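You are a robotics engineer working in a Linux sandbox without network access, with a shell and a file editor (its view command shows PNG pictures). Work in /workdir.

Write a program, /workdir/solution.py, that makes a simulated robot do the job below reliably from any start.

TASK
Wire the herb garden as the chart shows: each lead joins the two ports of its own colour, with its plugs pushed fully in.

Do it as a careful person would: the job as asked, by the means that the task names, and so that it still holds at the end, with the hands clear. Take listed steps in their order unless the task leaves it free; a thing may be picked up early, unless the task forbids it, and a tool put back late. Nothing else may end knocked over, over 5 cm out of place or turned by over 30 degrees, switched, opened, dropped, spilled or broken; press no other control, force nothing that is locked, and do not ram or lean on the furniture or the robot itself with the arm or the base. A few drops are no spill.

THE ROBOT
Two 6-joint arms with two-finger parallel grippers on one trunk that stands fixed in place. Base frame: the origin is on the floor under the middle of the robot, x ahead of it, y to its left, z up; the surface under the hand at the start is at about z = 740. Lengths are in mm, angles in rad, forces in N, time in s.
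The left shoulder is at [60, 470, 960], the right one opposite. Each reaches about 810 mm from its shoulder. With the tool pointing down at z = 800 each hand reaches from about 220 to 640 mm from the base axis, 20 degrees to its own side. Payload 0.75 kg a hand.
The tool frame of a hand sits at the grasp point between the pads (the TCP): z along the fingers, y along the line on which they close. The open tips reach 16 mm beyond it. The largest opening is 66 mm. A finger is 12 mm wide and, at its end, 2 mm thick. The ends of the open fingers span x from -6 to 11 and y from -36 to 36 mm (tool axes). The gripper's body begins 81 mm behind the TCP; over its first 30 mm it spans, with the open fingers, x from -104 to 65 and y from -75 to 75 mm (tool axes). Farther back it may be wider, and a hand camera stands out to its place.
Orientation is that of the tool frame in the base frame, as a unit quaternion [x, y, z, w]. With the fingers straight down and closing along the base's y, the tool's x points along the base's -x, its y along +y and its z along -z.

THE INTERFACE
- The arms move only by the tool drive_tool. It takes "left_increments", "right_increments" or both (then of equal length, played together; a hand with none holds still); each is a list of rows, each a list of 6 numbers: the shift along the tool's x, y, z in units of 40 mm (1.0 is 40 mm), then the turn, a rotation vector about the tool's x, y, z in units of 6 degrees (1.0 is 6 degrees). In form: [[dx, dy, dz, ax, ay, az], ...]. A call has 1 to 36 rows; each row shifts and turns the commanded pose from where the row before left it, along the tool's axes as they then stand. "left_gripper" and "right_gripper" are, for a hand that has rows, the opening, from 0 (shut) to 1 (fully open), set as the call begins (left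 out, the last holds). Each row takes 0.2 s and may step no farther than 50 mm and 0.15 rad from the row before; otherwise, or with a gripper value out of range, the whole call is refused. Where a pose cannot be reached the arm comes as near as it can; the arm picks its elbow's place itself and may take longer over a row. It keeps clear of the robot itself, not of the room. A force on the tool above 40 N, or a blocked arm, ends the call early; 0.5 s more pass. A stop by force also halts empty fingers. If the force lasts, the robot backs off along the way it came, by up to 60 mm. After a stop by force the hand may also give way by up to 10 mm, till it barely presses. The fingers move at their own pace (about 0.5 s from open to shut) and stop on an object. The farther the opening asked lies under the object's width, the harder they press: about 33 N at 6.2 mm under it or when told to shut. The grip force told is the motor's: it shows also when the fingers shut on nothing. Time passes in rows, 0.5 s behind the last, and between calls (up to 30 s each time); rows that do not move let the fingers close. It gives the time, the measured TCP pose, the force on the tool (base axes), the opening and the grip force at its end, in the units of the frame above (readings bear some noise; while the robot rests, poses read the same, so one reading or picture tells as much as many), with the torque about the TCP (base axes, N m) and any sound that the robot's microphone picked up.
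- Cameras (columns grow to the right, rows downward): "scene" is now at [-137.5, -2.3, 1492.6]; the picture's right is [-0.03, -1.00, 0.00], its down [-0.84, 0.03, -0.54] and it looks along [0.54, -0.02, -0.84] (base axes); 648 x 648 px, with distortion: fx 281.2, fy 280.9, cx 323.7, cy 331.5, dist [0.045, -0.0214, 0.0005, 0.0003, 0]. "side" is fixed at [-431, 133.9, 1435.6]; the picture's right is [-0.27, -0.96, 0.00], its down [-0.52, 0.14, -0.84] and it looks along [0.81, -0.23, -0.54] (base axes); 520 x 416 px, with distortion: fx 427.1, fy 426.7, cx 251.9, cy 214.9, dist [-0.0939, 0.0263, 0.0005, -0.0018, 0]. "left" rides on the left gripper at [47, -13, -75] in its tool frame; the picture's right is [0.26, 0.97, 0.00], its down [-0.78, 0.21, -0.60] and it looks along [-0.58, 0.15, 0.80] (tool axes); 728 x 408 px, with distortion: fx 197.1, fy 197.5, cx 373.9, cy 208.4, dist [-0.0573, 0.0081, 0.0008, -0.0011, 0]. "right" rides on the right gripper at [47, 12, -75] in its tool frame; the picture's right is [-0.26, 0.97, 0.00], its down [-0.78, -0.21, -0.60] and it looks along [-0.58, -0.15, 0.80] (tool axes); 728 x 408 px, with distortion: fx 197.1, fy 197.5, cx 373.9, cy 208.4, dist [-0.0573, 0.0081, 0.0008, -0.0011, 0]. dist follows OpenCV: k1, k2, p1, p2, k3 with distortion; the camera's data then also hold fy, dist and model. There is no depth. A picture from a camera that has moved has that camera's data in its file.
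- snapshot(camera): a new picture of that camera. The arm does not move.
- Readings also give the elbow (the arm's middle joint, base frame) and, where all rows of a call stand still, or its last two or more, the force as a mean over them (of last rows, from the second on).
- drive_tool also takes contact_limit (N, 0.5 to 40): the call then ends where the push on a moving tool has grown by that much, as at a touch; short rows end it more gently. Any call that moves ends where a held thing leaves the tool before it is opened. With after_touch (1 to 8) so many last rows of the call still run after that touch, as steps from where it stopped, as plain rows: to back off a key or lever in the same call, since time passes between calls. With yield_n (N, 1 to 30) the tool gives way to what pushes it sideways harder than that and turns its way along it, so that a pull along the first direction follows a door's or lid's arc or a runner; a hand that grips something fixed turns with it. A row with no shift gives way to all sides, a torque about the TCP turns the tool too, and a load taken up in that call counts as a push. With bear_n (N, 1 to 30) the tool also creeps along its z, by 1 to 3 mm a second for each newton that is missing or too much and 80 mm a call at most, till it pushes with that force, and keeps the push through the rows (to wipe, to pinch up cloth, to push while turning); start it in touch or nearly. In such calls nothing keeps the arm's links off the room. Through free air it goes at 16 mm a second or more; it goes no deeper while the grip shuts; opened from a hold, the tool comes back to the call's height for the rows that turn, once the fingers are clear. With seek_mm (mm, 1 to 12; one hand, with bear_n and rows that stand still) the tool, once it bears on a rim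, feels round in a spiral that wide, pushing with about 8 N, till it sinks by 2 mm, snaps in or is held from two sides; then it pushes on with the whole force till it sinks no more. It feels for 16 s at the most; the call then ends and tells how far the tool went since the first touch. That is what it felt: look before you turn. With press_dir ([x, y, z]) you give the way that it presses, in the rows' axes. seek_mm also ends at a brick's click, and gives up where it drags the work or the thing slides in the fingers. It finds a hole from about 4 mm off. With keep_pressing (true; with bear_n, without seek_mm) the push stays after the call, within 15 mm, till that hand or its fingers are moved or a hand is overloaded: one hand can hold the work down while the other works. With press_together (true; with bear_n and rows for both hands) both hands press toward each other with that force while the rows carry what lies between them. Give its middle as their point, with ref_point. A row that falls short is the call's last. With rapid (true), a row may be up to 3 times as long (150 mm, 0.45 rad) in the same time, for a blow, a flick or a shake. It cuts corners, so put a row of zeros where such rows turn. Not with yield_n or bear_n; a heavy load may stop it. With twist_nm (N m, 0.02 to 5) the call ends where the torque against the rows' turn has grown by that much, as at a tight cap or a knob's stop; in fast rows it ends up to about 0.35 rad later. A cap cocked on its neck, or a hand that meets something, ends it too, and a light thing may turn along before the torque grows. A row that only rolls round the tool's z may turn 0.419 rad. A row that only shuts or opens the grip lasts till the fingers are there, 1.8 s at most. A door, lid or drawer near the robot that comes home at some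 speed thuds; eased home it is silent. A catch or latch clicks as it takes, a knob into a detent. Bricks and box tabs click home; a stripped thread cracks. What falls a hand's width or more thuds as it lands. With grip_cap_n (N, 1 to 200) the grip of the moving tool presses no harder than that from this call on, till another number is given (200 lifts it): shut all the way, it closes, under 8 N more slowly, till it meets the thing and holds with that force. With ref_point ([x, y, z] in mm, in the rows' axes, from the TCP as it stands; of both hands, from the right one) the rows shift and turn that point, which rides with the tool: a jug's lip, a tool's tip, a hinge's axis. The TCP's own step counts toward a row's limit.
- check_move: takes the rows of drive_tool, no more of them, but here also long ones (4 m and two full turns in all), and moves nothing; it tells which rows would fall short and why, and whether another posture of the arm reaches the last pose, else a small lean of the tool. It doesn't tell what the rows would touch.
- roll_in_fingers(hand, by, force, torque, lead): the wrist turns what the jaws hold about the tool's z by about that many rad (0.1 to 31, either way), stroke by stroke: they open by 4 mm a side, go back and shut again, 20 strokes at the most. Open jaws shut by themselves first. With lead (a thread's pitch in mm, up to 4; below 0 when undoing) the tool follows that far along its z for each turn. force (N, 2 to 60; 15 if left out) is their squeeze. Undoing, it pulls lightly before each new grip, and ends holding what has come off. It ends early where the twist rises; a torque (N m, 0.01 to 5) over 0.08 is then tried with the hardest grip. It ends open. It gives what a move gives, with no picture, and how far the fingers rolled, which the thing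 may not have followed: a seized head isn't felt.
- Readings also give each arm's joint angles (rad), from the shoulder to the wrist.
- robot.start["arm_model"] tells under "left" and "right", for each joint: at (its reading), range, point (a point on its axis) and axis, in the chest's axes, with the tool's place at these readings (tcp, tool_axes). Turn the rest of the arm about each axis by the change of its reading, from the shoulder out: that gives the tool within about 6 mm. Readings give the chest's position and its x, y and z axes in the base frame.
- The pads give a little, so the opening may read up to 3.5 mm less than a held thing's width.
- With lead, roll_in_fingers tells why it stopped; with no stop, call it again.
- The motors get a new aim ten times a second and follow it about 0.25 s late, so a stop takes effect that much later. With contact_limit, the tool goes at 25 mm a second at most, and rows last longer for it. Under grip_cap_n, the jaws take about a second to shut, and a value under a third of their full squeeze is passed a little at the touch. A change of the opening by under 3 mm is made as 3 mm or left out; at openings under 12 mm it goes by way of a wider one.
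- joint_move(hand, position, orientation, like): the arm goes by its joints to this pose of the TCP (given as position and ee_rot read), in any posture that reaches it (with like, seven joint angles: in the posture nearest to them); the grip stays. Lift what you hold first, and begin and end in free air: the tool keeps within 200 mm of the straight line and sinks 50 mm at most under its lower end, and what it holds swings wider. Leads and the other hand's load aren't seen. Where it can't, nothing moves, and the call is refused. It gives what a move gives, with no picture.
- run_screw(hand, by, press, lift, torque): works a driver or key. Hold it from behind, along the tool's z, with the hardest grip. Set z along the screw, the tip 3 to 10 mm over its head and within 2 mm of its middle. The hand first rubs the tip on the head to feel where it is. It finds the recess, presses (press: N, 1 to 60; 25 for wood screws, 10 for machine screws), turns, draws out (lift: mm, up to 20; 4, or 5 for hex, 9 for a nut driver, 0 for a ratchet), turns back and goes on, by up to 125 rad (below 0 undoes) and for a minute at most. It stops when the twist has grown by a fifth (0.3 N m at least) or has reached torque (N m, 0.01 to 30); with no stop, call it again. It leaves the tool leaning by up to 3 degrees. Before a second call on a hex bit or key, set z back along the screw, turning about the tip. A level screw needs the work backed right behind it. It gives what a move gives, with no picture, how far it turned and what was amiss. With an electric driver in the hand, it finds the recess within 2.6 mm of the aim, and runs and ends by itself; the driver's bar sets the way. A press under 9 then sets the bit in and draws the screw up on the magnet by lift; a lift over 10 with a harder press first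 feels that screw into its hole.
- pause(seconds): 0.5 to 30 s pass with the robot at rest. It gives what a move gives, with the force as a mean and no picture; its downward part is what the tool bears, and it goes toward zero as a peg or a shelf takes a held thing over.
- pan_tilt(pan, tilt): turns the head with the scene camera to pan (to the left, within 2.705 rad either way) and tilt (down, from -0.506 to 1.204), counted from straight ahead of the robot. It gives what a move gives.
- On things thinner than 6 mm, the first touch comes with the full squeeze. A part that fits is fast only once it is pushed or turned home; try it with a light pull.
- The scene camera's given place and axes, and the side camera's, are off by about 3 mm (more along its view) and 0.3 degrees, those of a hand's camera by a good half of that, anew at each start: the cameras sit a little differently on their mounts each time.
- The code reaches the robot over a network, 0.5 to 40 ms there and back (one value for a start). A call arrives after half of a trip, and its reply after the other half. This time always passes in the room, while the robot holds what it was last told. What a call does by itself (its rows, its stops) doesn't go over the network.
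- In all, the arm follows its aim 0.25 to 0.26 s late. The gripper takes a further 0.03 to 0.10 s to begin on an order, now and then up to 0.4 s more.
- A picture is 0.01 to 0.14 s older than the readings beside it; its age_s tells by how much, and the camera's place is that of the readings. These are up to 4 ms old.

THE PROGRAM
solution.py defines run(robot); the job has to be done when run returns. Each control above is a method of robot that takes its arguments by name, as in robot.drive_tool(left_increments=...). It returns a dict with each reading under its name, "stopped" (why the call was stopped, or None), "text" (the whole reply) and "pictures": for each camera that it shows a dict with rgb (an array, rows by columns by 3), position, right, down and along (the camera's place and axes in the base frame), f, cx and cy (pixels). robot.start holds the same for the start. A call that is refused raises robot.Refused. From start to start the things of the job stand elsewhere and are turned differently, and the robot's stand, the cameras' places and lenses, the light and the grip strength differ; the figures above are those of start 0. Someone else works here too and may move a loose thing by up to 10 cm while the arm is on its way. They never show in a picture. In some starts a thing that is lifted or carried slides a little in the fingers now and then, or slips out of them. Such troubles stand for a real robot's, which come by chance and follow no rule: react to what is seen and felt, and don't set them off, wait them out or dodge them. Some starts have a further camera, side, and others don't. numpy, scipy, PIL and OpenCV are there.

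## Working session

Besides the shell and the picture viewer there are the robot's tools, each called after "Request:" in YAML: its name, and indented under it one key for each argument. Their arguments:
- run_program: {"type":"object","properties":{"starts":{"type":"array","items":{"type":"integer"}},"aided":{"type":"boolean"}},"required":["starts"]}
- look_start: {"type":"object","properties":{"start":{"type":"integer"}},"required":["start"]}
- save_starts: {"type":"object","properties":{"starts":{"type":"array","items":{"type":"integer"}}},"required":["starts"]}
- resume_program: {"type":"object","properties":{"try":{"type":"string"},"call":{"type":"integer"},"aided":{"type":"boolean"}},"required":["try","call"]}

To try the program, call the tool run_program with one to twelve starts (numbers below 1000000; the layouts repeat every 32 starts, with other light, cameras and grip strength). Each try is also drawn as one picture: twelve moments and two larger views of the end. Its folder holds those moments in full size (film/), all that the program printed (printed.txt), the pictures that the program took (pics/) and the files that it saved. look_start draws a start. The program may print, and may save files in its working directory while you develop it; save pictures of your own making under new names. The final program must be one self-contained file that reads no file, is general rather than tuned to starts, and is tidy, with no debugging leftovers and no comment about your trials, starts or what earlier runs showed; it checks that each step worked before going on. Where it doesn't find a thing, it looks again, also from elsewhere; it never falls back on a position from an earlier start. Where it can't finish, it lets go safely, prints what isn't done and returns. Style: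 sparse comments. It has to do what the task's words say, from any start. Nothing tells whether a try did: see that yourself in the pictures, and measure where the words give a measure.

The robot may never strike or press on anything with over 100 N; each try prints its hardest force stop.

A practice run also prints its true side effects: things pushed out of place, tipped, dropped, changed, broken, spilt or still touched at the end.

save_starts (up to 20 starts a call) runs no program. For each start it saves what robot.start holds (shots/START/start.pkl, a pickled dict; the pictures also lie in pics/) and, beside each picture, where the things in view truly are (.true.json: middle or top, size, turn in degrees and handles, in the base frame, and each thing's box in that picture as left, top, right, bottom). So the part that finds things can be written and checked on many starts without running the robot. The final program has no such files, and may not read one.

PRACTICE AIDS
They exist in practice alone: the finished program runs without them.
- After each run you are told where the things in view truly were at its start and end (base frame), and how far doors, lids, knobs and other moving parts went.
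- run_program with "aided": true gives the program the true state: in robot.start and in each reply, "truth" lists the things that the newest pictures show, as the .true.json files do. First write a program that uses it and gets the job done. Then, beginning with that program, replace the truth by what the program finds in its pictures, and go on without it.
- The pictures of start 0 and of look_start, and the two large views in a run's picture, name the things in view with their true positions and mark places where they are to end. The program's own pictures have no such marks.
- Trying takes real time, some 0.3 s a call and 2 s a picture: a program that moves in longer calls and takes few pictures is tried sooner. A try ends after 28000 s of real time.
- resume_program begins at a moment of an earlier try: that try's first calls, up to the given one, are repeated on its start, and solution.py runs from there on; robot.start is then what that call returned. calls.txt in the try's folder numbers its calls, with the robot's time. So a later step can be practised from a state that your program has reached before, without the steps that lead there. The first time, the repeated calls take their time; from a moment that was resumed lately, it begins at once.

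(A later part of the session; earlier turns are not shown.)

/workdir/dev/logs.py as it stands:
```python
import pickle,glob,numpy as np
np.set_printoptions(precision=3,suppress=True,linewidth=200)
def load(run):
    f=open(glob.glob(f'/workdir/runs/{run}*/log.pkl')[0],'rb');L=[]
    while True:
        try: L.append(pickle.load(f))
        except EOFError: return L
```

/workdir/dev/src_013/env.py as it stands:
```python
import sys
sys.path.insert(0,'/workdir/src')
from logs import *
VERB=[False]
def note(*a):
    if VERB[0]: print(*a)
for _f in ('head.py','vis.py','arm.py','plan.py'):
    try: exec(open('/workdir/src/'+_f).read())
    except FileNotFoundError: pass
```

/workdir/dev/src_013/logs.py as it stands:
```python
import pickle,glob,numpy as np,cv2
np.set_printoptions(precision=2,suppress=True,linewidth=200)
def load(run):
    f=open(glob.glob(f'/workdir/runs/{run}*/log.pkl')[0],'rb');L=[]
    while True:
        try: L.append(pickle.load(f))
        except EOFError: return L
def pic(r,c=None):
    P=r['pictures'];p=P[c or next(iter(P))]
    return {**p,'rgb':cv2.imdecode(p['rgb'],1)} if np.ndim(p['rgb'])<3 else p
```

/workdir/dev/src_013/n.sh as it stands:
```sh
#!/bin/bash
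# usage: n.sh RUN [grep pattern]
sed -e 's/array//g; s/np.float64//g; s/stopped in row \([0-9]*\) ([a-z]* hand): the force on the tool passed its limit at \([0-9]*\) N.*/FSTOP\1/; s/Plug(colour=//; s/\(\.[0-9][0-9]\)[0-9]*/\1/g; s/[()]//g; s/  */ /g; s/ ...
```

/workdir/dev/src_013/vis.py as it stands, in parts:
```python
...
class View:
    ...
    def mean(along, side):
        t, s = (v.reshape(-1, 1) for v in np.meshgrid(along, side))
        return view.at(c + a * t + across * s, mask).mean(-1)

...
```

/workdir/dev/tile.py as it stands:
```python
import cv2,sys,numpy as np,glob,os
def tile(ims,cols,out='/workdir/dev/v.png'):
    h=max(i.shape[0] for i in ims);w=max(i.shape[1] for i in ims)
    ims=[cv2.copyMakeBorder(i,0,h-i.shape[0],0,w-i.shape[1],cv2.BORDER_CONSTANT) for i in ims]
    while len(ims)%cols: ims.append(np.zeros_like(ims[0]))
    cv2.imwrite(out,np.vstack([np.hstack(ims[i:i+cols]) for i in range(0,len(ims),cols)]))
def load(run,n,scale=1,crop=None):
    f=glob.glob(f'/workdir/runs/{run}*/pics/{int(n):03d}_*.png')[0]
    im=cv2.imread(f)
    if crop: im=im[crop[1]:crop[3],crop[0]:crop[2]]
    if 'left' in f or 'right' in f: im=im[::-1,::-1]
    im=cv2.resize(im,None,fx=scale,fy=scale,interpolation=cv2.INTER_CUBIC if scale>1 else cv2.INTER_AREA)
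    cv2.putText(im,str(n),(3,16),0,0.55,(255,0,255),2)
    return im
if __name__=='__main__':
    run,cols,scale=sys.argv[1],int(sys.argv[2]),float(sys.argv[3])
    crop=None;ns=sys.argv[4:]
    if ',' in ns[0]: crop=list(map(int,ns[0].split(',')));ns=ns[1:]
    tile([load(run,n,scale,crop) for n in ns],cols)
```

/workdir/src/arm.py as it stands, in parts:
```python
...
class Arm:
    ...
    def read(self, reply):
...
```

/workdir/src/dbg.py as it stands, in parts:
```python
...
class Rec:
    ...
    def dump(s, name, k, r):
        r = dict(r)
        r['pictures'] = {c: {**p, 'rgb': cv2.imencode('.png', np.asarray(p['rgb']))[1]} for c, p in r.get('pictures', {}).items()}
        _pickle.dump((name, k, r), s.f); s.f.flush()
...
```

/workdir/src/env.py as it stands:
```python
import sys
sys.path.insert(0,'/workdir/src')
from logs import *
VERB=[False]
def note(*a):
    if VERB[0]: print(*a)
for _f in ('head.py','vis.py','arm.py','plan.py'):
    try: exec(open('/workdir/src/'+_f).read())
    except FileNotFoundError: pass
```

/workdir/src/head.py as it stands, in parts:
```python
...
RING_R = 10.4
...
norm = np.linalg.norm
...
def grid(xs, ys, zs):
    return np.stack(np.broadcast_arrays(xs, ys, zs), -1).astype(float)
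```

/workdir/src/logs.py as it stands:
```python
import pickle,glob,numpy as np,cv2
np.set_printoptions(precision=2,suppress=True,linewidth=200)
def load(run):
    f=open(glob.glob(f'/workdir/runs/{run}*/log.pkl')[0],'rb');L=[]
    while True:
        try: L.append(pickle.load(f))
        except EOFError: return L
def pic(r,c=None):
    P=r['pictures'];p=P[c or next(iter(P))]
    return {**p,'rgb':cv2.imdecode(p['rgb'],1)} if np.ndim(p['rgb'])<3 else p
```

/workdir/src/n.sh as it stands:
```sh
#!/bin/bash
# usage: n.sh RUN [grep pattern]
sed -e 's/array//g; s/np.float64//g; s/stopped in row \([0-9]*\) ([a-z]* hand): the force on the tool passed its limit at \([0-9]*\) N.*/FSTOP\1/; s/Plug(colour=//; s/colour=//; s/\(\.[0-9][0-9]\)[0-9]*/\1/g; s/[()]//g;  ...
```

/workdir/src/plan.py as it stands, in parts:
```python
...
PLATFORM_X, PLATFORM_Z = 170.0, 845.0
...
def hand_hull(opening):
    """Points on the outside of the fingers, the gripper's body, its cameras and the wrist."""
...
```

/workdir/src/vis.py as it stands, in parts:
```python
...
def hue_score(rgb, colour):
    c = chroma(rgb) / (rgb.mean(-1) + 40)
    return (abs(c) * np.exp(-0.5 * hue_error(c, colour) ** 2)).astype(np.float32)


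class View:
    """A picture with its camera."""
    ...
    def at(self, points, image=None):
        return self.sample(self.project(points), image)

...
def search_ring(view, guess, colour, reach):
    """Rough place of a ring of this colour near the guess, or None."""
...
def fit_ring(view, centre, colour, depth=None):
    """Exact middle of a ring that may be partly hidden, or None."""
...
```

```bash
cd /workdir/src; W=160 ./n.sh 026_start231 | awk '/t 1021.00/,/t 1099.50/' | head -90; cat v2.py
```

```text
PLUG 'orange' [384.5 -711.5 747. ] 280 right [30. 0. 18.] [506. -522. 782.] t 1021.00
 track [0.5 0.5 -0.5] [0.4 6.6 -2.9 2.3 1.1 1.9] [-10.4 1.9 4.6]
 pic 771 right
 skew [-2. -2.1 -1.2]
 track [0.2 0.7 -1.7] [-1.4 4.9 -2.9 2.3 1.1 2.6] [10.9 -3. -5.4]
 track [-0.3 -0.5 -2. ] [-1.4 4.9 -3.1 2.7 -1. 2.6] [-10. 0.5 4.6]
 pic 775 right
 skew [0. 0.3 0.8]
 track [-1.5 0.2 -1.1] [-1.2 4.6 -3.1 2.7 -1. 1.7] [10.5 -2.2 -6.1]
 track [-0.3 -0.3 0.2] [-1.2 4.6 -2.9 3. -0.8 1.7] [-10.6 3. 4.9]
 pic 779 right
 skew [-0.1 -0.8 -0.3]
 track [1. 1. -1.4] [-3.1 2.9 -2.9 3. -0.8 2.4] [10.3 -3.8 -7.9]
 track [-0.9 0.7 -0.6] [-3.1 2.9 -3.9 3. -0.4 2.4] [-9.1 0. 5.2]
 pic 783 right
 skew [0.3 0.4 -0. ]
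 track [-1.2 -0.6 -0.9] [-1.5 2.3 -3.9 3. -0.4 1.8] [10.3 -0.5 -7.6]
 track [0. 0. -0.2] [-1.5 2.3 -4.4 2.6 -0.3 1.8] [-8.7 3.9 6. ]
 pic 787 right
 skew [-0.3 -0.7 0.3]
 mouth [506. -522. 782.] [0. 0. 0.]
 FAIL orange no port
 track [0.3 -2.1 -0.3] [0.2 0.7 -4.4 2.6 -0.3 4.4] [9.7 -4.3 -7.2]
 track [-0.3 -1.8 0.5] [0.2 1.5 -5.1 2.6 -0.3 4.4] [-1.4 3.1 -8.5]
 pic 793 scene
ports 6.21 6.21
 pic 794 scene
 orange [0.83, [384.5, -711.5], 280, 0.45, [388., 36.], 70] [501, -192, 782, 178, 382, -735, 747, 98]
 options [899, 'orange', -712, 'P', 1929, 'orange', -712, 'M']
PLUG 'orange' [384.5 -711.5 747. ] 280 right [25. 0. 12.] [506. -522. 782.] t 1046.60
 track [0. -0. 0.7] [0.2 1.5 -4.8 3.1 0.1 4.4] [-9.4 1.8 4.3]
 pic 797 right
 skew [0.6 0.2 0.4]
 track [-1.2 0. -0.3] [0.1 1.9 -4.8 3.1 0.1 3.9] [11.1 -1.8 -7.9]
 track [0. 0.8 -0.5] [0.1 1.9 -4.9 2.4 -0.4 3.9] [-9.7 1. 4.1]
 pic 801 right
 skew [0.1 0.4 -0.2]
 track [-0.8 0.3 -0.9] [-0. 1.3 -4.9 2.4 -0.4 3.7] [11.3 -0.9 -7.4]
 track [1. 1.4 0.8] [-0. 1.3 -4.5 1. 0. 3.7] [-9.9 2.9 4.5]
 pic 805 right
 skew [-0.1 -0.1 -0.6]
 track [-1.3 0.6 -0.3] [-0.1 1.9 -4.5 1. 0. 2.6] [10.6 -3.2 -7.4]
 track [0.2 0.4 -0.1] [-0.1 1.9 -4.2 1. -0.4 2.6] [-9.3 0.3 4.4]
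 pic 809 right
 skew [0.1 -0. 0.1]
 track [-1. 0. 0.5] [-0.1 3.1 -4.2 1. -0.4 2.1] [11.8 0.9 -5.9]
 track [0.7 0.1 0.2] [-0.1 3.1 -2.6 0.9 -1. 2.1] [-9.9 3.2 4. ]
 pic 813 right
 skew [-0.2 -0. 0. ]
 mouth [506. -522. 782.] [0. 0. 0.]
 FAIL orange no port
 track [-0.1 0.8 0.1] [-2.2 4.3 -2.6 0.9 -1. 0.9] [10.5 -3.8 -7. ]
 track [-1.6 -0.4 -0.3] [-2.2 5. -3.8 0.9 -1. 0.9] [-1.5 3.6 -9.4]
 pic 819 scene
ports 6.09 6.09
 pic 820 scene
 orange [0.75, [381.5, -704. ], 114, 0.57, [381. , -31.5], 285] [501, -192, 782, 178, 382, -735, 747, 98]
 options [989, 'orange', -704, 'P', 2019, 'orange', -704, 'M']
PLUG 'orange' [381.5 -704. 747. ] 294 right [37. 0. 18.] [506. -522. 782.] t 1071.80
 track [-0.1 -1. 0.6] [-2.2 5. -3.9 1.8 -0.4 0.9] [-9. 3. 4.5]
 pic 823 right
 skew [-0.9 0.3 0.1]
 track [0. -0.8 -1.1] [-1.7 3.8 -3.9 1.8 -0.4 2.3] [10.2 -3.5 -5.3]
 track [0.5 -0.1 -1.3] [-1.7 3.8 -3.7 1.2 -2.2 2.3] [-8.2 1. 5.8]
 pic 827 right
 skew [0.1 0.6 -0.4]
 track [-0.4 -1.7 -1.3] [-0.4 2.6 -3.7 1.2 -2.2 2.6] [10.1 -3.1 -7.3]
 track [-0.3 -0.8 0.8] [-0.4 2.6 -4.2 0.9 -0.5 2.6] [-9.2 3.5 3.6]
 pic 831 right
 skew [0. -0.4 -0.4]
 track [-1. 1.4 0. ] [-2.3 4.3 -4.2 0.9 -0.5 1.4] [11. -3.7 -8.6]
 track [1.1 0.4 -0.5] [-2.3 4.3 -3.7 -0.7 -1.5 1.4] [-9.4 1.2 6.3]
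 pic 835 right
 skew [0.2 0.4 0.2]
 track [0.6 -1.7 -2.3] [-2.1 1.6 -3.7 -0.7 -1.5 2.6] [8.6 -1.7 -9.2]
 track [-0.2 -1.8 0.1] [-2.1 1.6 -3.3 1.3 -2.1 2.6] [-8.5 3.9 4.7]
 pic 839 right
 skew [-0.1 -0.4 -0.4]
 mouth [506. -522. 782.] [0. 0. 0.]
 FAIL orange no port
 track [0.2 -0.5 -0.5] [-2.7 1.4 -3.3 1.3 -2.1 2.5] [8.7 -4.6 -7.2]
 track [0.1 -2.3 1.7] [-2.7 2.5 -2.7 1.3 -2.1 2.5] [-0.1 1.1 -8.7]
 pic 845 scene
ports 5.93 5.93
 pic 846 scene
 orange [1.09, [386.5, -717. ], 280, 0.61, [374., -31.], 270] [501, -192, 782, 178, 382, -735, 747, 98]
 options [1139, 'orange', -717, 'P', 2169, 'orange', -717, 'M']
PLUG 'orange' [386.5 -717. 747. ] 280 right [30. 0. 18.] [506. -522. 782.] t 1099.50
# usage: v2.py cols scale x0,y0,x1,y1 RUN:n,n ...
import sys;sys.path.append('/workdir/dev')
from logs import *
from tile import tile
cols,scale,crop=int(sys.argv[1]),float(sys.argv[2]),list(map(int,sys.argv[3].split(',')));ims=[]
for a in sys.argv[4:]:
    run,ns=a.split(':');L=load(run)
    for n in ns.split(','):
        name,k,r=L[int(n)];im=np.ascontiguousarray(pic(r)['rgb'][...,::-1])
        if k.get('camera') in('left','right'): im=im[::-1,::-1]
        im=im[crop[1]:crop[3],crop[0]:crop[2]]
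        im=cv2.resize(np.ascontiguousarray(im),None,fx=scale,fy=scale,interpolation=cv2.INTER_CUBIC if scale>1 else cv2.INTER_AREA)
        cv2.putText(im,run[-2:]+':'+n,(3,16),0,0.55,(255,0,255),2);ims.append(im)
tile(ims,cols)
```

```bash
cd /workdir/src; python3 v2.py 2 0.9 0,0,728,408 026_start231:771,775,779,783,787,797
```

```text
(no output)
```

View /workdir/dev/v.png

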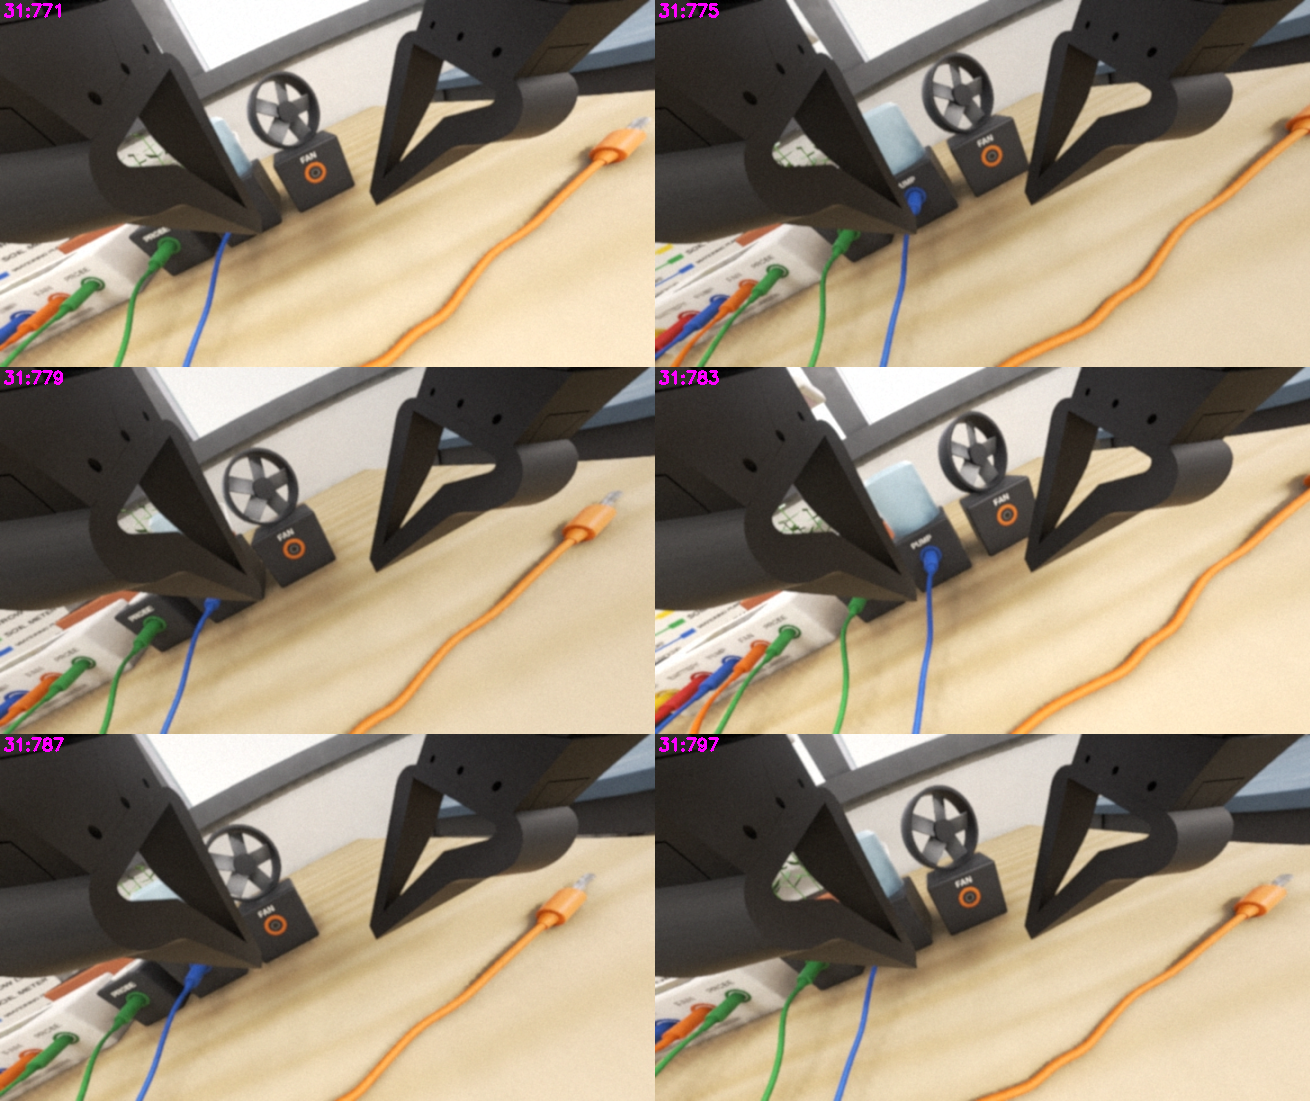

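```bash
cd /workdir/src; cat > q18.py <<'E'
from env import *
VERB[0]=True
np.set_printoptions(precision=1,suppress=True)
L=load('026_start231')
for n in (771,775,779,783,787,797,801,805,823):
    v=View(pic(L[n][2]))
    for g in ([506,-522,782.],):
        r=search_ring(v,np.array(g),'orange',52)
        print(n,'cam',v.p,'search',r)
        if r is None: continue
        angle = np.linspace(0, 2 * np.pi, 72, endpoint=False)
        spokes, rr = grid(0, np.cos(angle), np.sin(angle)), np.arange(5.6, 15.3, 0.2)
        rgb = v.at(r + spokes[:, None] * rr[:, None])
        ground = (rgb[:, :4].mean(1) + rgb[:, -4:].mean(1)) / 2
        paint = rgb[:, abs(rr - RING_R) < 0.9].mean(1)
        u = (paint - ground)[:, None]
        share = ((rgb - ground[:, None]) * u).sum(-1) / ((u * u).sum(-1) + 1e-6)
        print('   hue',(hue_score(paint,'orange')>0.08).sum(),'flat',(abs(np.c_[share[:, :4], share[:, -4:]]).max(1) < 0.3).sum(),'width',np.percentile(np.clip(share-0.25,0,.5).sum(1)*.4,[10,50,90]), fit_ring(v,r,'orange'))
E
python3 q18.py
```

```text
771 cam [ 318.7 -513.6  856.8] search [ 481.6 -523.5  787.8]
   hue 72 flat 26 width [4.4 4.8 5.2] None
775 cam [ 319.  -489.5  857.9] search [ 481.6 -520.4  786. ]
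   hue 72 flat 29 width [4.1 4.8 5.2] None
779 cam [ 319.2 -544.5  859.9] search [ 481.6 -527.5  788.9]
   hue 72 flat 32 width [4.5 4.8 5. ] None
783 cam [ 318.9 -467.8  860. ] search [ 481.6 -518.2  785.7]
   hue 72 flat 35 width [4.4 4.8 5. ] None
787 cam [ 319.7 -568.1  860.2] search [ 481.7 -531.3  789.6]
   hue 72 flat 24 width [4.5 4.9 5. ] None
797 cam [ 325.7 -512.5  869. ] search [ 482.5 -525.3  786.8]
   hue 72 flat 33 width [4.3 4.8 5.1] None
801 cam [ 325.2 -483.   867.6] search [ 482.4 -522.1  786. ]
      ring [ 506.7 -528.4  773.4] 71
   hue 72 flat 45 width [4.4 4.7 5. ] [ 506.7 -528.4  773.4]
805 cam [ 326.2 -538.2  868.5] search [ 482.5 -528.   788.7]
   hue 72 flat 31 width [4.3 4.7 5.1] None
823 cam [ 313.4 -513.4  850.8] search [ 480.9 -522.8  788.4]
   hue 72 flat 23 width [4.6 4.8 5. ] None
```

```bash
cd /workdir/src; cat logs.py; cat > q19.py <<'E'
from env import *
import re,glob,pickle
from multiprocessing import Pool
np.set_printoptions(precision=1,suppress=True)
def cases(d):
    out=[];L=load(d.split('/')[-1]);cur=None
    lines=open(d+'/notes.txt').read().split('\n')
    for i,l in enumerate(lines):
        m=re.match(r"PLUG colour='(\w+)'.*\[([^\]]*)\] t ",l)
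        if m: cur=dict(run=d[-12:],colour=m[1],place=np.array(m[2].split(),float),pics=[])
        elif cur and re.match(r'\s+pic (\d+) (left|right)',l):
            n=int(l.split()[1]); r=L[n][2]; cam=l.split()[2]
            cur['pics'].append((n,{k:v for k,v in r['pictures'][cam].items()}))
        elif cur and l.strip().startswith('mouth'):
            a=re.findall(r'\[([^\]]*)\]',l); cur['mouth']=np.array(a[0].split(),float); cur['off']=np.array(a[1].split(),float); out.append(cur); cur=None
    return out
if __name__=='__main__':
    with Pool(4) as p: C=sum(p.map(cases,sorted(glob.glob('/workdir/runs/02[56]_start*'))),[])
    pickle.dump(C,open('/workdir/dev/ports.pkl','wb'))
    off=np.array([c['off'] for c in C if c['off'].any()])
    print(len(C),np.percentile(off,[0,1,10,50,90,99,100],axis=0))
    import collections; print(collections.Counter(len(c['pics']) for c in C))
    for c in C:
        if len(c['pics'])>2 and c['run']!='026_start231': print(c['run'],c['colour'],[n for n,_ in c['pics']],c['off'])
E
python3 q19.py; nproc
```

```text
import pickle,glob,numpy as np,cv2
np.set_printoptions(precision=2,suppress=True,linewidth=200)
def load(run):
    f=open(glob.glob(f'/workdir/runs/{run}*/log.pkl')[0],'rb');L=[]
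    while True:
        try: L.append(pickle.load(f))
        except EOFError: return L
def pic(r,c=None):
    P=r['pictures'];p=P[c or next(iter(P))]
    return {**p,'rgb':cv2.imdecode(p['rgb'],1)} if np.ndim(p['rgb'])<3 else p
254 [[-21.5 -37.3 -12.1]
 [-16.9 -29.6 -10.1]
 [ -9.7 -15.2  -5.6]
 [ -0.7  -2.9  -2.2]
 [  9.3   8.1   0.6]
 [ 16.1  19.7   3.3]
 [ 18.1  20.4   6.2]]
Counter({2: 231, 5: 19, 3: 2, 4: 2})
025_start222 yellow [382, 384, 386] [ 13.4 -13.3 -12.1]
025_start222 blue [742, 746, 750, 752] [ 18.1 -16.5  -0.8]
025_start222 orange [857, 859, 861] [12.2 17.7 -6.8]
026_start226 blue [756, 760, 764, 768, 772] [0. 0. 0.]
026_start226 blue [782, 786, 790, 792] [12.8 -9.9 -6.8]
2
```

```bash
cd /workdir/src; cat > q20.py <<'E'
from env import *
import pickle
np.set_printoptions(precision=1,suppress=True)
C=pickle.load(open('/workdir/dev/ports.pkl','rb'))
cnt=[]
def note(*a):
    if a[0].strip()=='ring': cnt.append(a[2])
rows=[]
for c in C:
    pics=c['pics'] if not c['off'].any() else c['pics'][:1]
    if c['run']=='026_start231' and not c['off'].any() and c['pics'][0][0]>830: continue
    for n,p in pics:
        v=View(pic({'pictures':{'a':p}}))
        r=search_ring(v,c['place'],c['colour'],52)
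        if r is None: print('nosearch',c['run'],c['colour'],n); continue
        res=[]
        for s in (1,1.12,0.9):
            cnt.clear(); f=fit_ring(v,v.p+s*(r-v.p),c['colour']); res.append((f,cnt[0] if cnt else 0))
        f=next((f for f,_ in res if f is not None),None)
        rows.append([x[1] for x in res]+[np.nan if f is None else norm(r-v.p)/norm(f-v.p)])
        if res[0][0] is None: print(c['run'],c['colour'],n,[x[1] for x in res],rows[-1][-1])
rows=np.array(rows,float)
print(np.nanpercentile(rows,[0,2,10,50,90,100],axis=0).round(2).tolist())
E
python3 q20.py
```

```text
025_start212 yellow 286 [0, 0, 0] nan
025_start222 blue 742 [0, 0, 0] 0.8324358279876074
026_start226 blue 756 [0, 0, 0] 0.8421929371936739
026_start226 blue 760 [0, 0, 0] 0.8358407549286583
026_start226 blue 764 [0, 0, 0] 0.8443790996687828
026_start226 blue 768 [0, 0, 0] 0.8336837936652796
026_start226 blue 772 [0, 0, 0] 0.8478749200892994
026_start226 blue 782 [0, 0, 0] 0.8530199025895581
026_start231 orange 771 [0, 0, 0] 0.8477012999674834
026_start231 orange 775 [0, 0, 0] 0.85687655578475
026_start231 orange 779 [0, 0, 0] 0.847621987302323
026_start231 orange 783 [0, 0, 0] 0.8602145301698272
026_start231 orange 787 [0, 0, 0] 0.8447095127923236
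026_start231 orange 797 [0, 0, 0] 0.8624882121273193
026_start231 orange 805 [0, 0, 0] 0.8536967660440404
026_start231 orange 813 [0, 0, 0] 0.8496935224310224
026_start231 orange 823 [0, 0, 0] 0.8419760348061529
026_start231 orange 827 [0, 0, 0] 0.8420775382521813
026_start231 orange 831 [0, 0, 0] 0.8386384824561997
026_start231 orange 835 [0, 0, 0] 0.8455915449257105
026_start231 orange 839 [0, 0, 0] 0.835559772177566
026_start235 yellow 614 [0, 0, 0] 0.855226124780879
[[0.0, 0.0, 0.0, 0.83], [0.0, 0.0, 0.0, 0.84], [0.0, 0.0, 0.0, 0.87], [0.0, 0.0, 0.0, 0.95], [0.0, 0.0, 0.0, 1.01], [0.0, 0.0, 0.0, 1.05]]
```

```bash
cd /workdir/src; W=150 ./n.sh 026_start229 'PLUG|push F|relaxed|RESULT|CUT|again' | awk '/PLUG .green/{n++} n==1' | head -48; python3 - <<'E'
from env import *
L=load('026_start229')
print([(i,round(r['time']),r.get('heard')) for i,(n,k,r) in enumerate(L) if r.get('heard')])
E
```

```text
PLUG 'green' [351.5 -153. 747. ] 90 right [30. 0. 0.] [506. -128. 782.] t 505.60
 push F 6.00 21.17 d 11.84 g 5.73 [-0.6 0.2] [-0.7 3.3 -9.6] False [482, -134, 782, 97, 91]
 push F 6.00 21.17 d 15.91 g 4.07 [0.4 -1.5] [-10.8 -3.6 5.4] False [486, -134, 781, 110, 92]
 push F 6.00 21.17 d 19.29 g 3.38 [-0.1 -1. ] [-15. -7. 10.6] False [489, -134, 781, 101, 91]
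 push F 6.00 21.17 d 20.81 g 1.52 [-0.3 -1.2] [-20.3 -9.3 12.7] False [489, -134, 781, 100, 91]
 push F 9.00 21.17 d 22.21 g 1.40 [-0.2 -1.3] [-16.3 -3.7 11. ] False [490, -134, 782, 96, 91]
 push F 12.00 21.17 d 23.47 g 1.26 [-0.2 -1.8] [-17.8 -5.8 8.8] False [491, -134, 782, 95, 91]
 push F 15.00 21.17 d 25.25 g 1.78 [-0.2 -1.7] [-22.6 -7.3 9.2] False [492, -134, 782, 95, 91]
 push F 18.00 21.17 d 28.31 g 3.06 [-0.1 -1.9] [-20.6 -1.8 6.9] False [494, -134, 782, 94, 91]
 push F 18.00 21.17 d 32.59 g 4.28 [-0.2 -2. ] [-24. -6.4 7.3] False [496, -134, 782, 95, 91]
 push F 18.00 21.17 d 36.49 g 3.90 [-0.3 -2. ] [-26. -8.9 7.9] False [499, -134, 782, 94, 91]
 push F 18.00 21.17 d 37.81 g 1.32 [-0.2 -2.4] [-29.5 -7.8 11.6] True [499, -134, 782, 91, 90]
 CUT right FSTOP8
 push F 21.00 21.17 d 36.81 g -0.99 [-0.2 -2.9] [0.2 0.5 -1.4] True [499, -134, 782, 87, 90]
 push F 24.00 21.17 d 37.51 g 0.69 [-0.1 -2.2] [-32.5 -13.7 6.8] True [500, -134, 782, 90, 90]
 push F 27.00 21.17 d 37.61 g 0.10 [-0.2 -2.3] [-27.3 -6.2 10. ] True [500, -134, 782, 92, 90]
 relaxed 1.12 [5.3 4.1 1.3] [500, -134, 782, 93, 90]
 RESULT green 0.66 False [500, -134, 782, 93, 90] t 592.60
 again 12.60 [-0.9 0.3 0.1]
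 push F 6.00 21.17 d 30.32 g 0.97 [-0.7 -0.5] [-13.5 -5.2 8.1] False [500, -134, 782, 97, 91]
 push F 9.00 21.17 d 30.85 g 0.53 [-0.4 -0.4] [-12.4 -1.6 9. ] False [500, -134, 782, 96, 91]
 push F 12.00 21.17 d 31.61 g 0.76 [-0.6 -1. ] [-21.5 -8.5 9.7] False [501, -134, 782, 97, 91]
 push F 15.00 21.17 d 31.95 g 0.34 [-0.8 -1. ] [-27.5 -12.6 9.7] False [501, -134, 782, 96, 91]
 push F 18.00 21.17 d 32.28 g 0.33 [-0.3 -1.2] [-30.4 -10.3 10.8] False [501, -134, 782, 95, 91]
 push F 21.00 21.17 d 32.88 g 0.60 [-0.5 -1.2] [-21.9 -0.8 8. ] False [501, -134, 782, 96, 91]
 push F 21 21.17 d 33.65 g 0.77 [-0.7 -1.5] [-29. -8.1 12.1] False [501, -134, 782, 96, 91]
 push F 21 21.17 d 34.38 g 0.73 [-0.3 -1.6] [-24.9 -4. 8.9] False [501, -134, 782, 96, 91]
 push F 21 21.17 d 34.85 g 0.47 [-0.9 -1.4] [-25.1 -3.9 9.2] False [501, -134, 782, 95, 91]
 push F 21 21.17 d 35.28 g 0.43 [-0.8 -1.9] [-23.3 -1.8 8.4] False [501, -134, 782, 95, 91]
 push F 21 21.17 d 36.01 g 0.73 [-0.9 -2. ] [-25.1 -4.5 8.8] False [501, -134, 782, 95, 91]
 push F 21 21.17 d 36.98 g 0.97 [-0.7 -2.1] [-22. -0.9 9.3] False [501, -134, 782, 93, 91]
 push F 21 21.17 d 37.68 g 0.70 [-0.6 -2.5] [-25.4 -2.7 9.5] False [501, -134, 782, 94, 91]
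 push F 21 21.17 d 38.38 g 0.70 [-0.9 -2.7] [-26.6 -7.5 8.2] False [501, -134, 782, 92, 90]
 push F 21 21.17 d 39.58 g 1.20 [-0.5 -3.1] [-22.5 -2.2 9.9] False [501, -134, 782, 92, 90]
 push F 21 21.17 d 41.55 g 1.97 [-0.5 -3.9] [-24.4 -4.7 8.7] False [501, -134, 782, 92, 90]
 push F 21 21.17 d 44.11 g 2.56 [-0.3 -4.3] [-25.7 -4.9 9.4] False [501, -134, 782, 90, 90]
 RESULT green 0.25 False [501, -134, 782, 91, 90] t 641.60
 again 12.60 [-0.1 0.4 0.5]
 push F 6.00 21.17 d 30.22 g 0.47 [-0.5 -0.6] [-16.7 -6.9 13.7] False [501, -134, 782, 94, 91]
 push F 9.00 21.17 d 30.49 g 0.26 [-0.4 -0.4] [-19. -8.9 8.9] False [501, -134, 782, 94, 91]
 push F 12.00 21.17 d 30.79 g 0.30 [-0.5 -0.9] [-21.1 -6.8 10.1] False [501, -134, 782, 95, 91]
 push F 15.00 21.17 d 31.15 g 0.36 [-0.7 -1. ] [-24.1 -7.5 8.9] False [501, -134, 782, 95, 91]
 push F 18.00 21.17 d 31.66 g 0.50 [-0.5 -1.1] [-29.4 -11.8 9.2] False [501, -134, 782, 95, 91]
 push F 21.00 21.17 d 32.59 g 0.93 [-0.6 -1. ] [-31.9 -7.2 13.2] False [501, -134, 782, 94, 91]
 push F 21 21.17 d 33.26 g 0.67 [-0.7 -1.3] [-28.3 -6.9 11.1] False [501, -134, 782, 95, 91]
 push F 21 21.17 d 33.99 g 0.73 [-0.5 -1.6] [-29.7 -6.4 11.5] False [501, -134, 782, 95, 91]
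 push F 21 21.17 d 34.86 g 0.87 [-0.5 -2.1] [-31.6 -9. 13.6] False [501, -134, 782, 95, 91]
 push F 21 21.17 d 36.02 g 1.16 [-0.7 -2.3] [-28.2 -6.2 8.8] False [501, -134, 782, 94, 91]
[(411, 486, 'snap'), (472, 581, 'snap'), (696, 967, 'snap'), (758, 1062, 'snap'), (812, 1145, 'snap'), (867, 1226, 'snap'), (925, 1307, 'snap'), (977, 1380, 'snap'), (1038, 1461, 'snap'), (1090, 1531, 'snap')]
```

```bash
cd /workdir/src; W=170 ./n.sh 026_start224 'PLUG|MOVE|DRAW|FAIL|CUT'; W=170 ./n.sh 026_start234 'PLUG|MOVE|DRAW|FAIL|CUT'
```

```text
DRAW 'orange' [252.5 -368.5 747. ] 270 right [15. 0. 0.] [274. -768. 747.] t 44.60
 FAIL orange cramped
DRAW 'red' [383. 229.5 747. ] 90 left [15. 0. 0.] [364. 450. 747.] t 64.60
DRAW 'blue' [383.5 -445. 747. ] 280 right [15. 0. 0.] [364. -716. 747.] t 106.90
DRAW 'orange' [252.5 -368.5 747. ] 270 right [15. 0. 180.] [274. -768. 747.] t 149.50
 FAIL orange cramped
DRAW 'yellow' [422.5 -39. 747. ] 50 left [15. -18. 0.] [298. 362. 747.] t 164.90
DRAW 'green' [313. -284. 747.] 255 right [15. 0. 0.] [316. -626. 747.] t 213.70
DRAW 'yellow' [313. 106. 747.] 94 left [15. 0. 0.] [310. 362. 747.] t 258.10
DRAW 'orange' [252.5 -367. 747. ] 270 right [30. 0. 0.] [274. -768. 747.] t 301.10
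 CUT right None ["right hand out of reach, approached as far as the arm can: row 2 row 2: the arm would meet the robot's body; short by 6.0 mm and 0.0 rad"]
 FAIL orange cramped
PLUG 'red' [395. -118.5 747. ] 274 right [30. 8. 0.] [464. -106. 782.] t 322.30
DRAW 'orange' [252.5 -368.5 747. ] 270 right [30. 0. 180.] [274. -768. 747.] t 411.40
 CUT right None ["right hand out of reach, approached as far as the arm can: row 5 row 5: the arm would meet the robot's body; short by 6.0 mm and 0.0 rad"]
 CUT right None ["right hand out of reach, approached as far as the arm can: row 1 row 1: the arm would meet the robot's body; short by 7.0 mm and 0.01 rad"]
 FAIL orange cramped
PLUG 'yellow' [339.5 -34.5 747. ] 280 right [25. 8. 12.] [464. -60. 782.] t 430.40
 FAIL yellow missed
PLUG 'yellow' [337. -59.5 747. ] 274 right [25. 0. 12.] [464. -60. 782.] t 472.10
 CUT right FSTOP8
PLUG 'green' [347. -248.5 747. ] 84 right [30. 0. 0.] [464. -232. 782.] t 598.00
PLUG 'blue' [323. -168. 747.] 105 right [30. 0. 0.] [464. -148. 782.] t 683.70
DRAW 'orange' [252.5 -369. 747. ] 270 right [0. 0. 0.] [274. -768. 747.] t 763.00
 FAIL orange cramped
PLUG 'green' [305. -527. 747.] 274 right [30. 0. -6.] [464. -336. 782.] t 780.80
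DRAW 'orange' [252.5 -367.5 747. ] 270 right [0. 0. 180.] [274. -768. 747.] t 855.40
 FAIL orange cramped
PLUG 'yellow' [301.5 270.5 747. ] 90 left [30. 0. 0.] [464. 72. 782.] t 868.10
PLUG 'blue' [364.5 -629. 747. ] 285 right [30. 0. -12.] [464. -426. 782.] t 939.90
DRAW 'orange' [232.5 -353. 747. ] 264 right [0. -10. 0.] [274. -768. 747.] t 1012.10
 CUT right None ["right hand out of reach, approached as far as the arm can: row 3 row 3: the arm would meet the robot's body; short by 6.0 mm and 0.01 rad"]
PLUG 'orange' [267. -160.5 747. ] 94 right [30. 0. 0.] [464. -188. 782.] t 1053.30
PLUG 'red' [367. 399.5 747. ] 79 left [30. 0. 0.] [464. 210. 782.] t 1130.70
PLUG 'orange' [281. -713. 747.] 270 right [30. 0. 12.] [464. -528. 782.] t 1207.90
DRAW 'orange' [411.5 -426.5 747. ] 285 right [30. 10. 0.] [359. -776. 747.] t 44.90
DRAW 'red' [404. 285.5 747. ] 94 left [0. -18. 0.] [359. 440. 747.] t 88.00
DRAW 'blue' [336. -606.5 747. ] 274 right [15. 0. 0.] [335. -724. 747.] t 135.10
DRAW 'yellow' [351.5 -65.5 747. ] 94 left [-15. 0. 0.] [305. 354. 747.] t 176.80
DRAW 'green' [314. -341. 747.] 270 right [15. 0. 0.] [305. -634. 747.] t 218.70
DRAW 'yellow' [300. 95.5 747. ] 94 left [15. 0. 0.] [299. 354. 747.] t 258.60
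MOVE 'red' [420. -131. 747.] 274 right [15. 18. 0.] None t 304.00
PLUG 'blue' [375.5 -164.5 747. ] 91 right [30. 0. 0.] [459. -152. 782.] t 353.20
 FAIL blue missed
MOVE 'blue' [376. -166. 747.] 90 right [15. 0. 0.] None t 396.60
MOVE 'yellow' [306.5 308.5 747. ] 280 left [15. 0. 0.] None t 436.70
 FAIL yellow turned
PLUG 'yellow' [326. -47.5 747. ] 299 right [30. 0. 0.] [459. -68. 782.] t 446.70
 FAIL yellow tangled
PLUG 'green' [334. -258. 747.] 85 right [30. 0. 0.] [459. -236. 782.] t 502.40
MOVE 'yellow' [284.5 -1.5 747. ] 270 left [15. 0. 0.] None t 596.60
 FAIL yellow unseen
PLUG 'yellow' [289. -51. 747.] 274 right [30. 0. 0.] [459. -68. 782.] t 608.00
 FAIL yellow tangled
PLUG 'yellow' [318. -81.5 747. ] 265 right [30. 0. 0.] [459. -68. 782.] t 666.00
 FAIL yellow tangled
PLUG 'yellow' [279.5 -80.5 747. ] 270 right [30. 0. 0.] [459. -68. 782.] t 723.60
 CUT right FSTOP1
DRAW 'red' [358. 339. 747.] 90 left [15. 0. 0.] [359. 440. 747.] t 864.20
PLUG 'red' [358. -120.5 747. ] 265 right [30. 0. 0.] [459. -108. 782.] t 905.00
PLUG 'orange' [362. -192. 747.] 64 right [30. 0. 0.] [459. -192. 782.] t 988.40
PLUG 'blue' [227. -153.5 747. ] 485 right [30. 0. 0.] [459. -152. 782.] t 1073.30
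PLUG 'green' [276. -515.5 747. ] 270 right [30. 0. -6.] [459. -344. 782.] t 1184.50
PLUG 'yellow' [286. 255. 747.] 90 left [30. 0. -6.] [459. 64. 782.] t 1259.00
PLUG 'blue' [339. -647. 747.] 285 right [30. 0. -12.] [459. -434. 782.] t 1330.90
PLUG 'red' [345. 376.5 747. ] 79 left [30. 0. 0.] [459. 200. 782.] t 1402.10
PLUG 'orange' [361.5 -723. 747. ] 274 right [30. 0. 12.] [459. -536. 782.] t 1476.10
```

```bash
cd /workdir/src; W=190 ./n.sh 025_start220 'PLUG|MOVE|DRAW|FAIL|CUT|touch|shut|fingers|  lying [0-9]' | awk '/t 5[0-9][0-9]\./{f=1} f' | grep -B9 'FAIL orange' | cut -c1-150 | head -70; grep -h "meet the robot" ../runs/02[3-6]*/notes.txt | wc -l;  grep -c "cramped" ../runs/02[3-6]*/notes.txt | grep -v ':0'
```

```text
PLUG 'blue' [277. -172.5 747. ] 90 right [30. 0. 0.] [454. -152. 782.] t 560.50
 fingers blocked 0.02 at 0 nudge None covered 0.00 dip 0.31
 touch [-0.5 -0.5 -0.1] [4.4 1.6 -6.2]
 shut 12.50 [-0.6 -3.2 18.9]
MOVE 'orange' [251. -175.5 747. ] 90 right [30. 0. 0.] None t 657.80
 fingers blocked 0.00 at 0 nudge None covered 0.00 dip 0.81
 CUT right None ["right hand out of reach, approached as far as the arm can: row 4 row 4: the arm would meet the robot's body; short by 3.0 mm and 0.0
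 touch [-6.2 1.4 -14.8] [0.5 -0.6 -5.2]
 shut 0.00 [10.9 -4. 30.2]
 FAIL orange missed
PLUG 'orange' [251. -175.5 747. ] 90 right [30. 0. 0.] [454. -196. 782.] t 681.70
 fingers blocked 0.00 at 0 nudge None covered 0.00 dip 2.49
 CUT right None ["right hand out of reach, approached as far as the arm can: row 1 row 1: the arm would meet the robot's body; short by 8.0 mm and 0.0
 CUT right None ["right hand out of reach, approached as far as the arm can: row 1 row 1: the arm would meet the robot's body; short by 10.0 mm and 0.
 touch [-6. 1.1 -12.2] [0.6 0.5 -4.9]
 shut 0.00 [4.6 -4. 31.1]
 FAIL orange missed
MOVE 'orange' [251. -175.5 747. ] 90 right [15. 0. 180.] None t 718.50
 fingers blocked 0.00 at 0 nudge None covered 3.19 dip 0.75
 FAIL orange cramped
--
PLUG 'yellow' [326.5 256.5 747. ] 75 left [30. 0. -6.] [454. 60. 782.] t 818.10
 fingers blocked 69.35 at 0 nudge [-3.9 0.8 0. ] covered 0.00 dip 1.73
 touch [-1.4 -0.3 -3.9] [-2.4 2.2 -0.9]
 shut 12.50 [0.3 -1.4 22.8]
PLUG 'orange' [251. -175.5 747. ] 90 right [30. 0. 0.] [454. -196. 782.] t 896.20
 fingers blocked 0.00 at 0 nudge None covered 0.00 dip 1.58
 CUT right None ["right hand out of reach, approached as far as the arm can: row 1 row 1: the arm would meet the robot's body; short by 7.0 mm and 0.0
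 touch [-7.3 0.7 -13.8] [-0.2 0. -5.3]
 shut 0.00 [6. -3.9 32.7]
 FAIL orange missed
10
../runs/024_start208/notes.txt:1
../runs/025_start220/notes.txt:1
../runs/026_start224/notes.txt:6
```

```bash
cd /workdir/src; cat > q21.py <<'E'
from env import *
import glob
np.set_printoptions(precision=0,suppress=True)
for run in ('024_start208','025_start220','026_start224','025_start219','026_start234'):
    L=load(run); low=[]
    for i,(n,k,r) in enumerate(L):
        if n=='drive_tool':
            for arm in ('left','right'):
                if arm+'_increments' in k:
                    p=np.array(r[arm+'_position']);R=Rotation.from_quat(r[arm+'_ee_rot']).as_matrix()
                    P=p+hand_hull(r[arm+'_opening'])@R.T
                    g=np.maximum(P[:,0]-PLATFORM_X,P[:,2]-PLATFORM_Z); j=g.argmin()
                    if "robot's body" in r['text']: print(run,i,arm,p,'gap',round(g[j],1),P[j],hand_hull(25)[j], R[:,2].round(2)*100)
                    else: low.append((round(g[j],1),i,*p.round()))
        if n=='check_move' and 'short' in r['text']: print(run,i,r['text'][:230])
    print('lowest free',[tuple(map(float,x)) for x in sorted(low)[:4]])
E
python3 q21.py
```

```text
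024_start208 127 left hand would fall short: row 1 (row 1: the arm can't take that pose from this posture; short by 7.0 mm and 0.052 rad; another posture of the arm reaches the last pose)
lowest free [(43.1, 17.0, 288.0, -232.0, 764.0), (43.3, 19.0, 288.0, -234.0, 758.0), (43.3, 20.0, 288.0, -234.0, 758.0), (43.3, 21.0, 288.0, -234.0, 758.0)]
025_start220 377 right [ 258. -180.  772.] gap 8.6 [ 179. -234.  830.] [ 20.  75. -81.] [  4.  54. -84.]
025_start220 379 right [ 258. -179.  772.] gap 8.7 [ 179. -234.  829.] [ 20.  75. -81.] [  4.  54. -84.]
025_start220 517 right [ 251. -177.  775.] gap 5.1 [ 175. -235.  833.] [ 20.  75. -81.] [  1.  53. -85.]
025_start220 543 right [ 251. -183.  773.] gap 5.3 [ 175. -241.  832.] [ 20.  75. -81.] [  0.  53. -85.]
025_start220 545 right [ 251. -183.  773.] gap 5.6 [ 176. -242.  832.] [ 20.  75. -81.] [  1.  53. -85.]
025_start220 563 right hand would fall short: row 1 (row 1: the arm would meet the robot's body; short by 7.0 mm and 0.0 rad; no clear posture reaches the last pose from here; it does with the tool turned by [0.017, 0.262, -0.052] rad about the ba
025_start220 700 right [ 251. -182.  774.] gap 5.8 [ 176. -241.  833.] [ 20.  75. -81.] [  0.  53. -85.]
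lowest free [(1.9, 124.0, 227.0, -549.0, 757.0), (2.1, 126.0, 227.0, -549.0, 757.0), (2.3, 125.0, 227.0, -549.0, 757.0), (3.5, 123.0, 227.0, -549.0, 758.0)]
026_start224 43 right hand would fall short: row 1 (row 1: the arm would meet the robot's body; short by 12.0 mm and 0.0 rad; no clear posture reaches the last pose from here; it does with the tool turned by [0.0, 0.244, -0.07] rad about the base
026_start224 129 right hand would fall short: row 1 (row 1: the arm would meet the robot's body; short by 13.0 mm and 0.0 rad; no clear posture reaches the last pose from here; it does with the tool turned by [-0.192, 0.175, 0.052] rad about the b
026_start224 256 right [ 247. -369.  782.] gap 3.6 [ 174. -309.  841.] [ 20. -75. -81.] [ -1. -51. -86.]
026_start224 259 right hand would fall short: row 1 (row 1: the arm would meet the robot's body; short by 22.0 mm and 0.017 rad; no clear posture reaches the last pose from here; it does with the tool turned by [0.0, 0.227, -0.14] rad about the ba
026_start224 332 right [ 243. -376.  800.] gap 16.3 [ 169. -433.  861.] [ 20.  75. -81.] [ -0.  49. -87.]
026_start224 335 right [ 244. -375.  797.] gap 12.5 [ 169. -433.  857.] [ 20.  75. -81.] [  0.  49. -87.]
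026_start224 338 right hand would fall short: row 1 (row 1: the arm would meet the robot's body; short by 25.0 mm and 0.0 rad; no clear posture reaches the last pose from here; it does with the tool turned by [-0.192, 0.157, 0.087] rad about the b
026_start224 572 right hand would fall short: row 1 (row 1: the arm would meet the robot's body; short by 7.0 mm and 0.0 rad; no clear posture reaches the last pose from here; it does with the tool turned by [0.0, 0.262, 0.0] rad about the base ax
026_start224 639 right hand would fall short: row 1 (row 1: the arm would meet the robot's body; short by 10.0 mm and 0.017 rad; no clear posture reaches the last pose from here; it does with the tool turned by [-0.192, 0.192, 0.0] rad about the b
026_start224 764 right [ 219. -375.  758.] gap 3.0 [ 152. -386.  848.] [-20. -75. -81.] [-13.  16. -98.]
lowest free [(1.9, 41.0, 243.0, -375.0, 775.0), (2.0, 127.0, 245.0, -370.0, 773.0), (2.9, 766.0, 219.0, -375.0, 758.0), (3.1, 763.0, 219.0, -375.0, 759.0)]
lowest free [(17.2, 46.0, 260.0, -544.0, 763.0), (17.5, 41.0, 260.0, -544.0, 773.0), (17.5, 44.0, 260.0, -543.0, 768.0), (17.5, 45.0, 260.0, -544.0, 765.0)]
lowest free [(9.6, 850.0, 227.0, -154.0, 773.0), (9.9, 855.0, 227.0, -152.0, 760.0), (10.0, 856.0, 226.0, -152.0, 759.0), (10.2, 853.0, 226.0, -153.0, 768.0)]
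```

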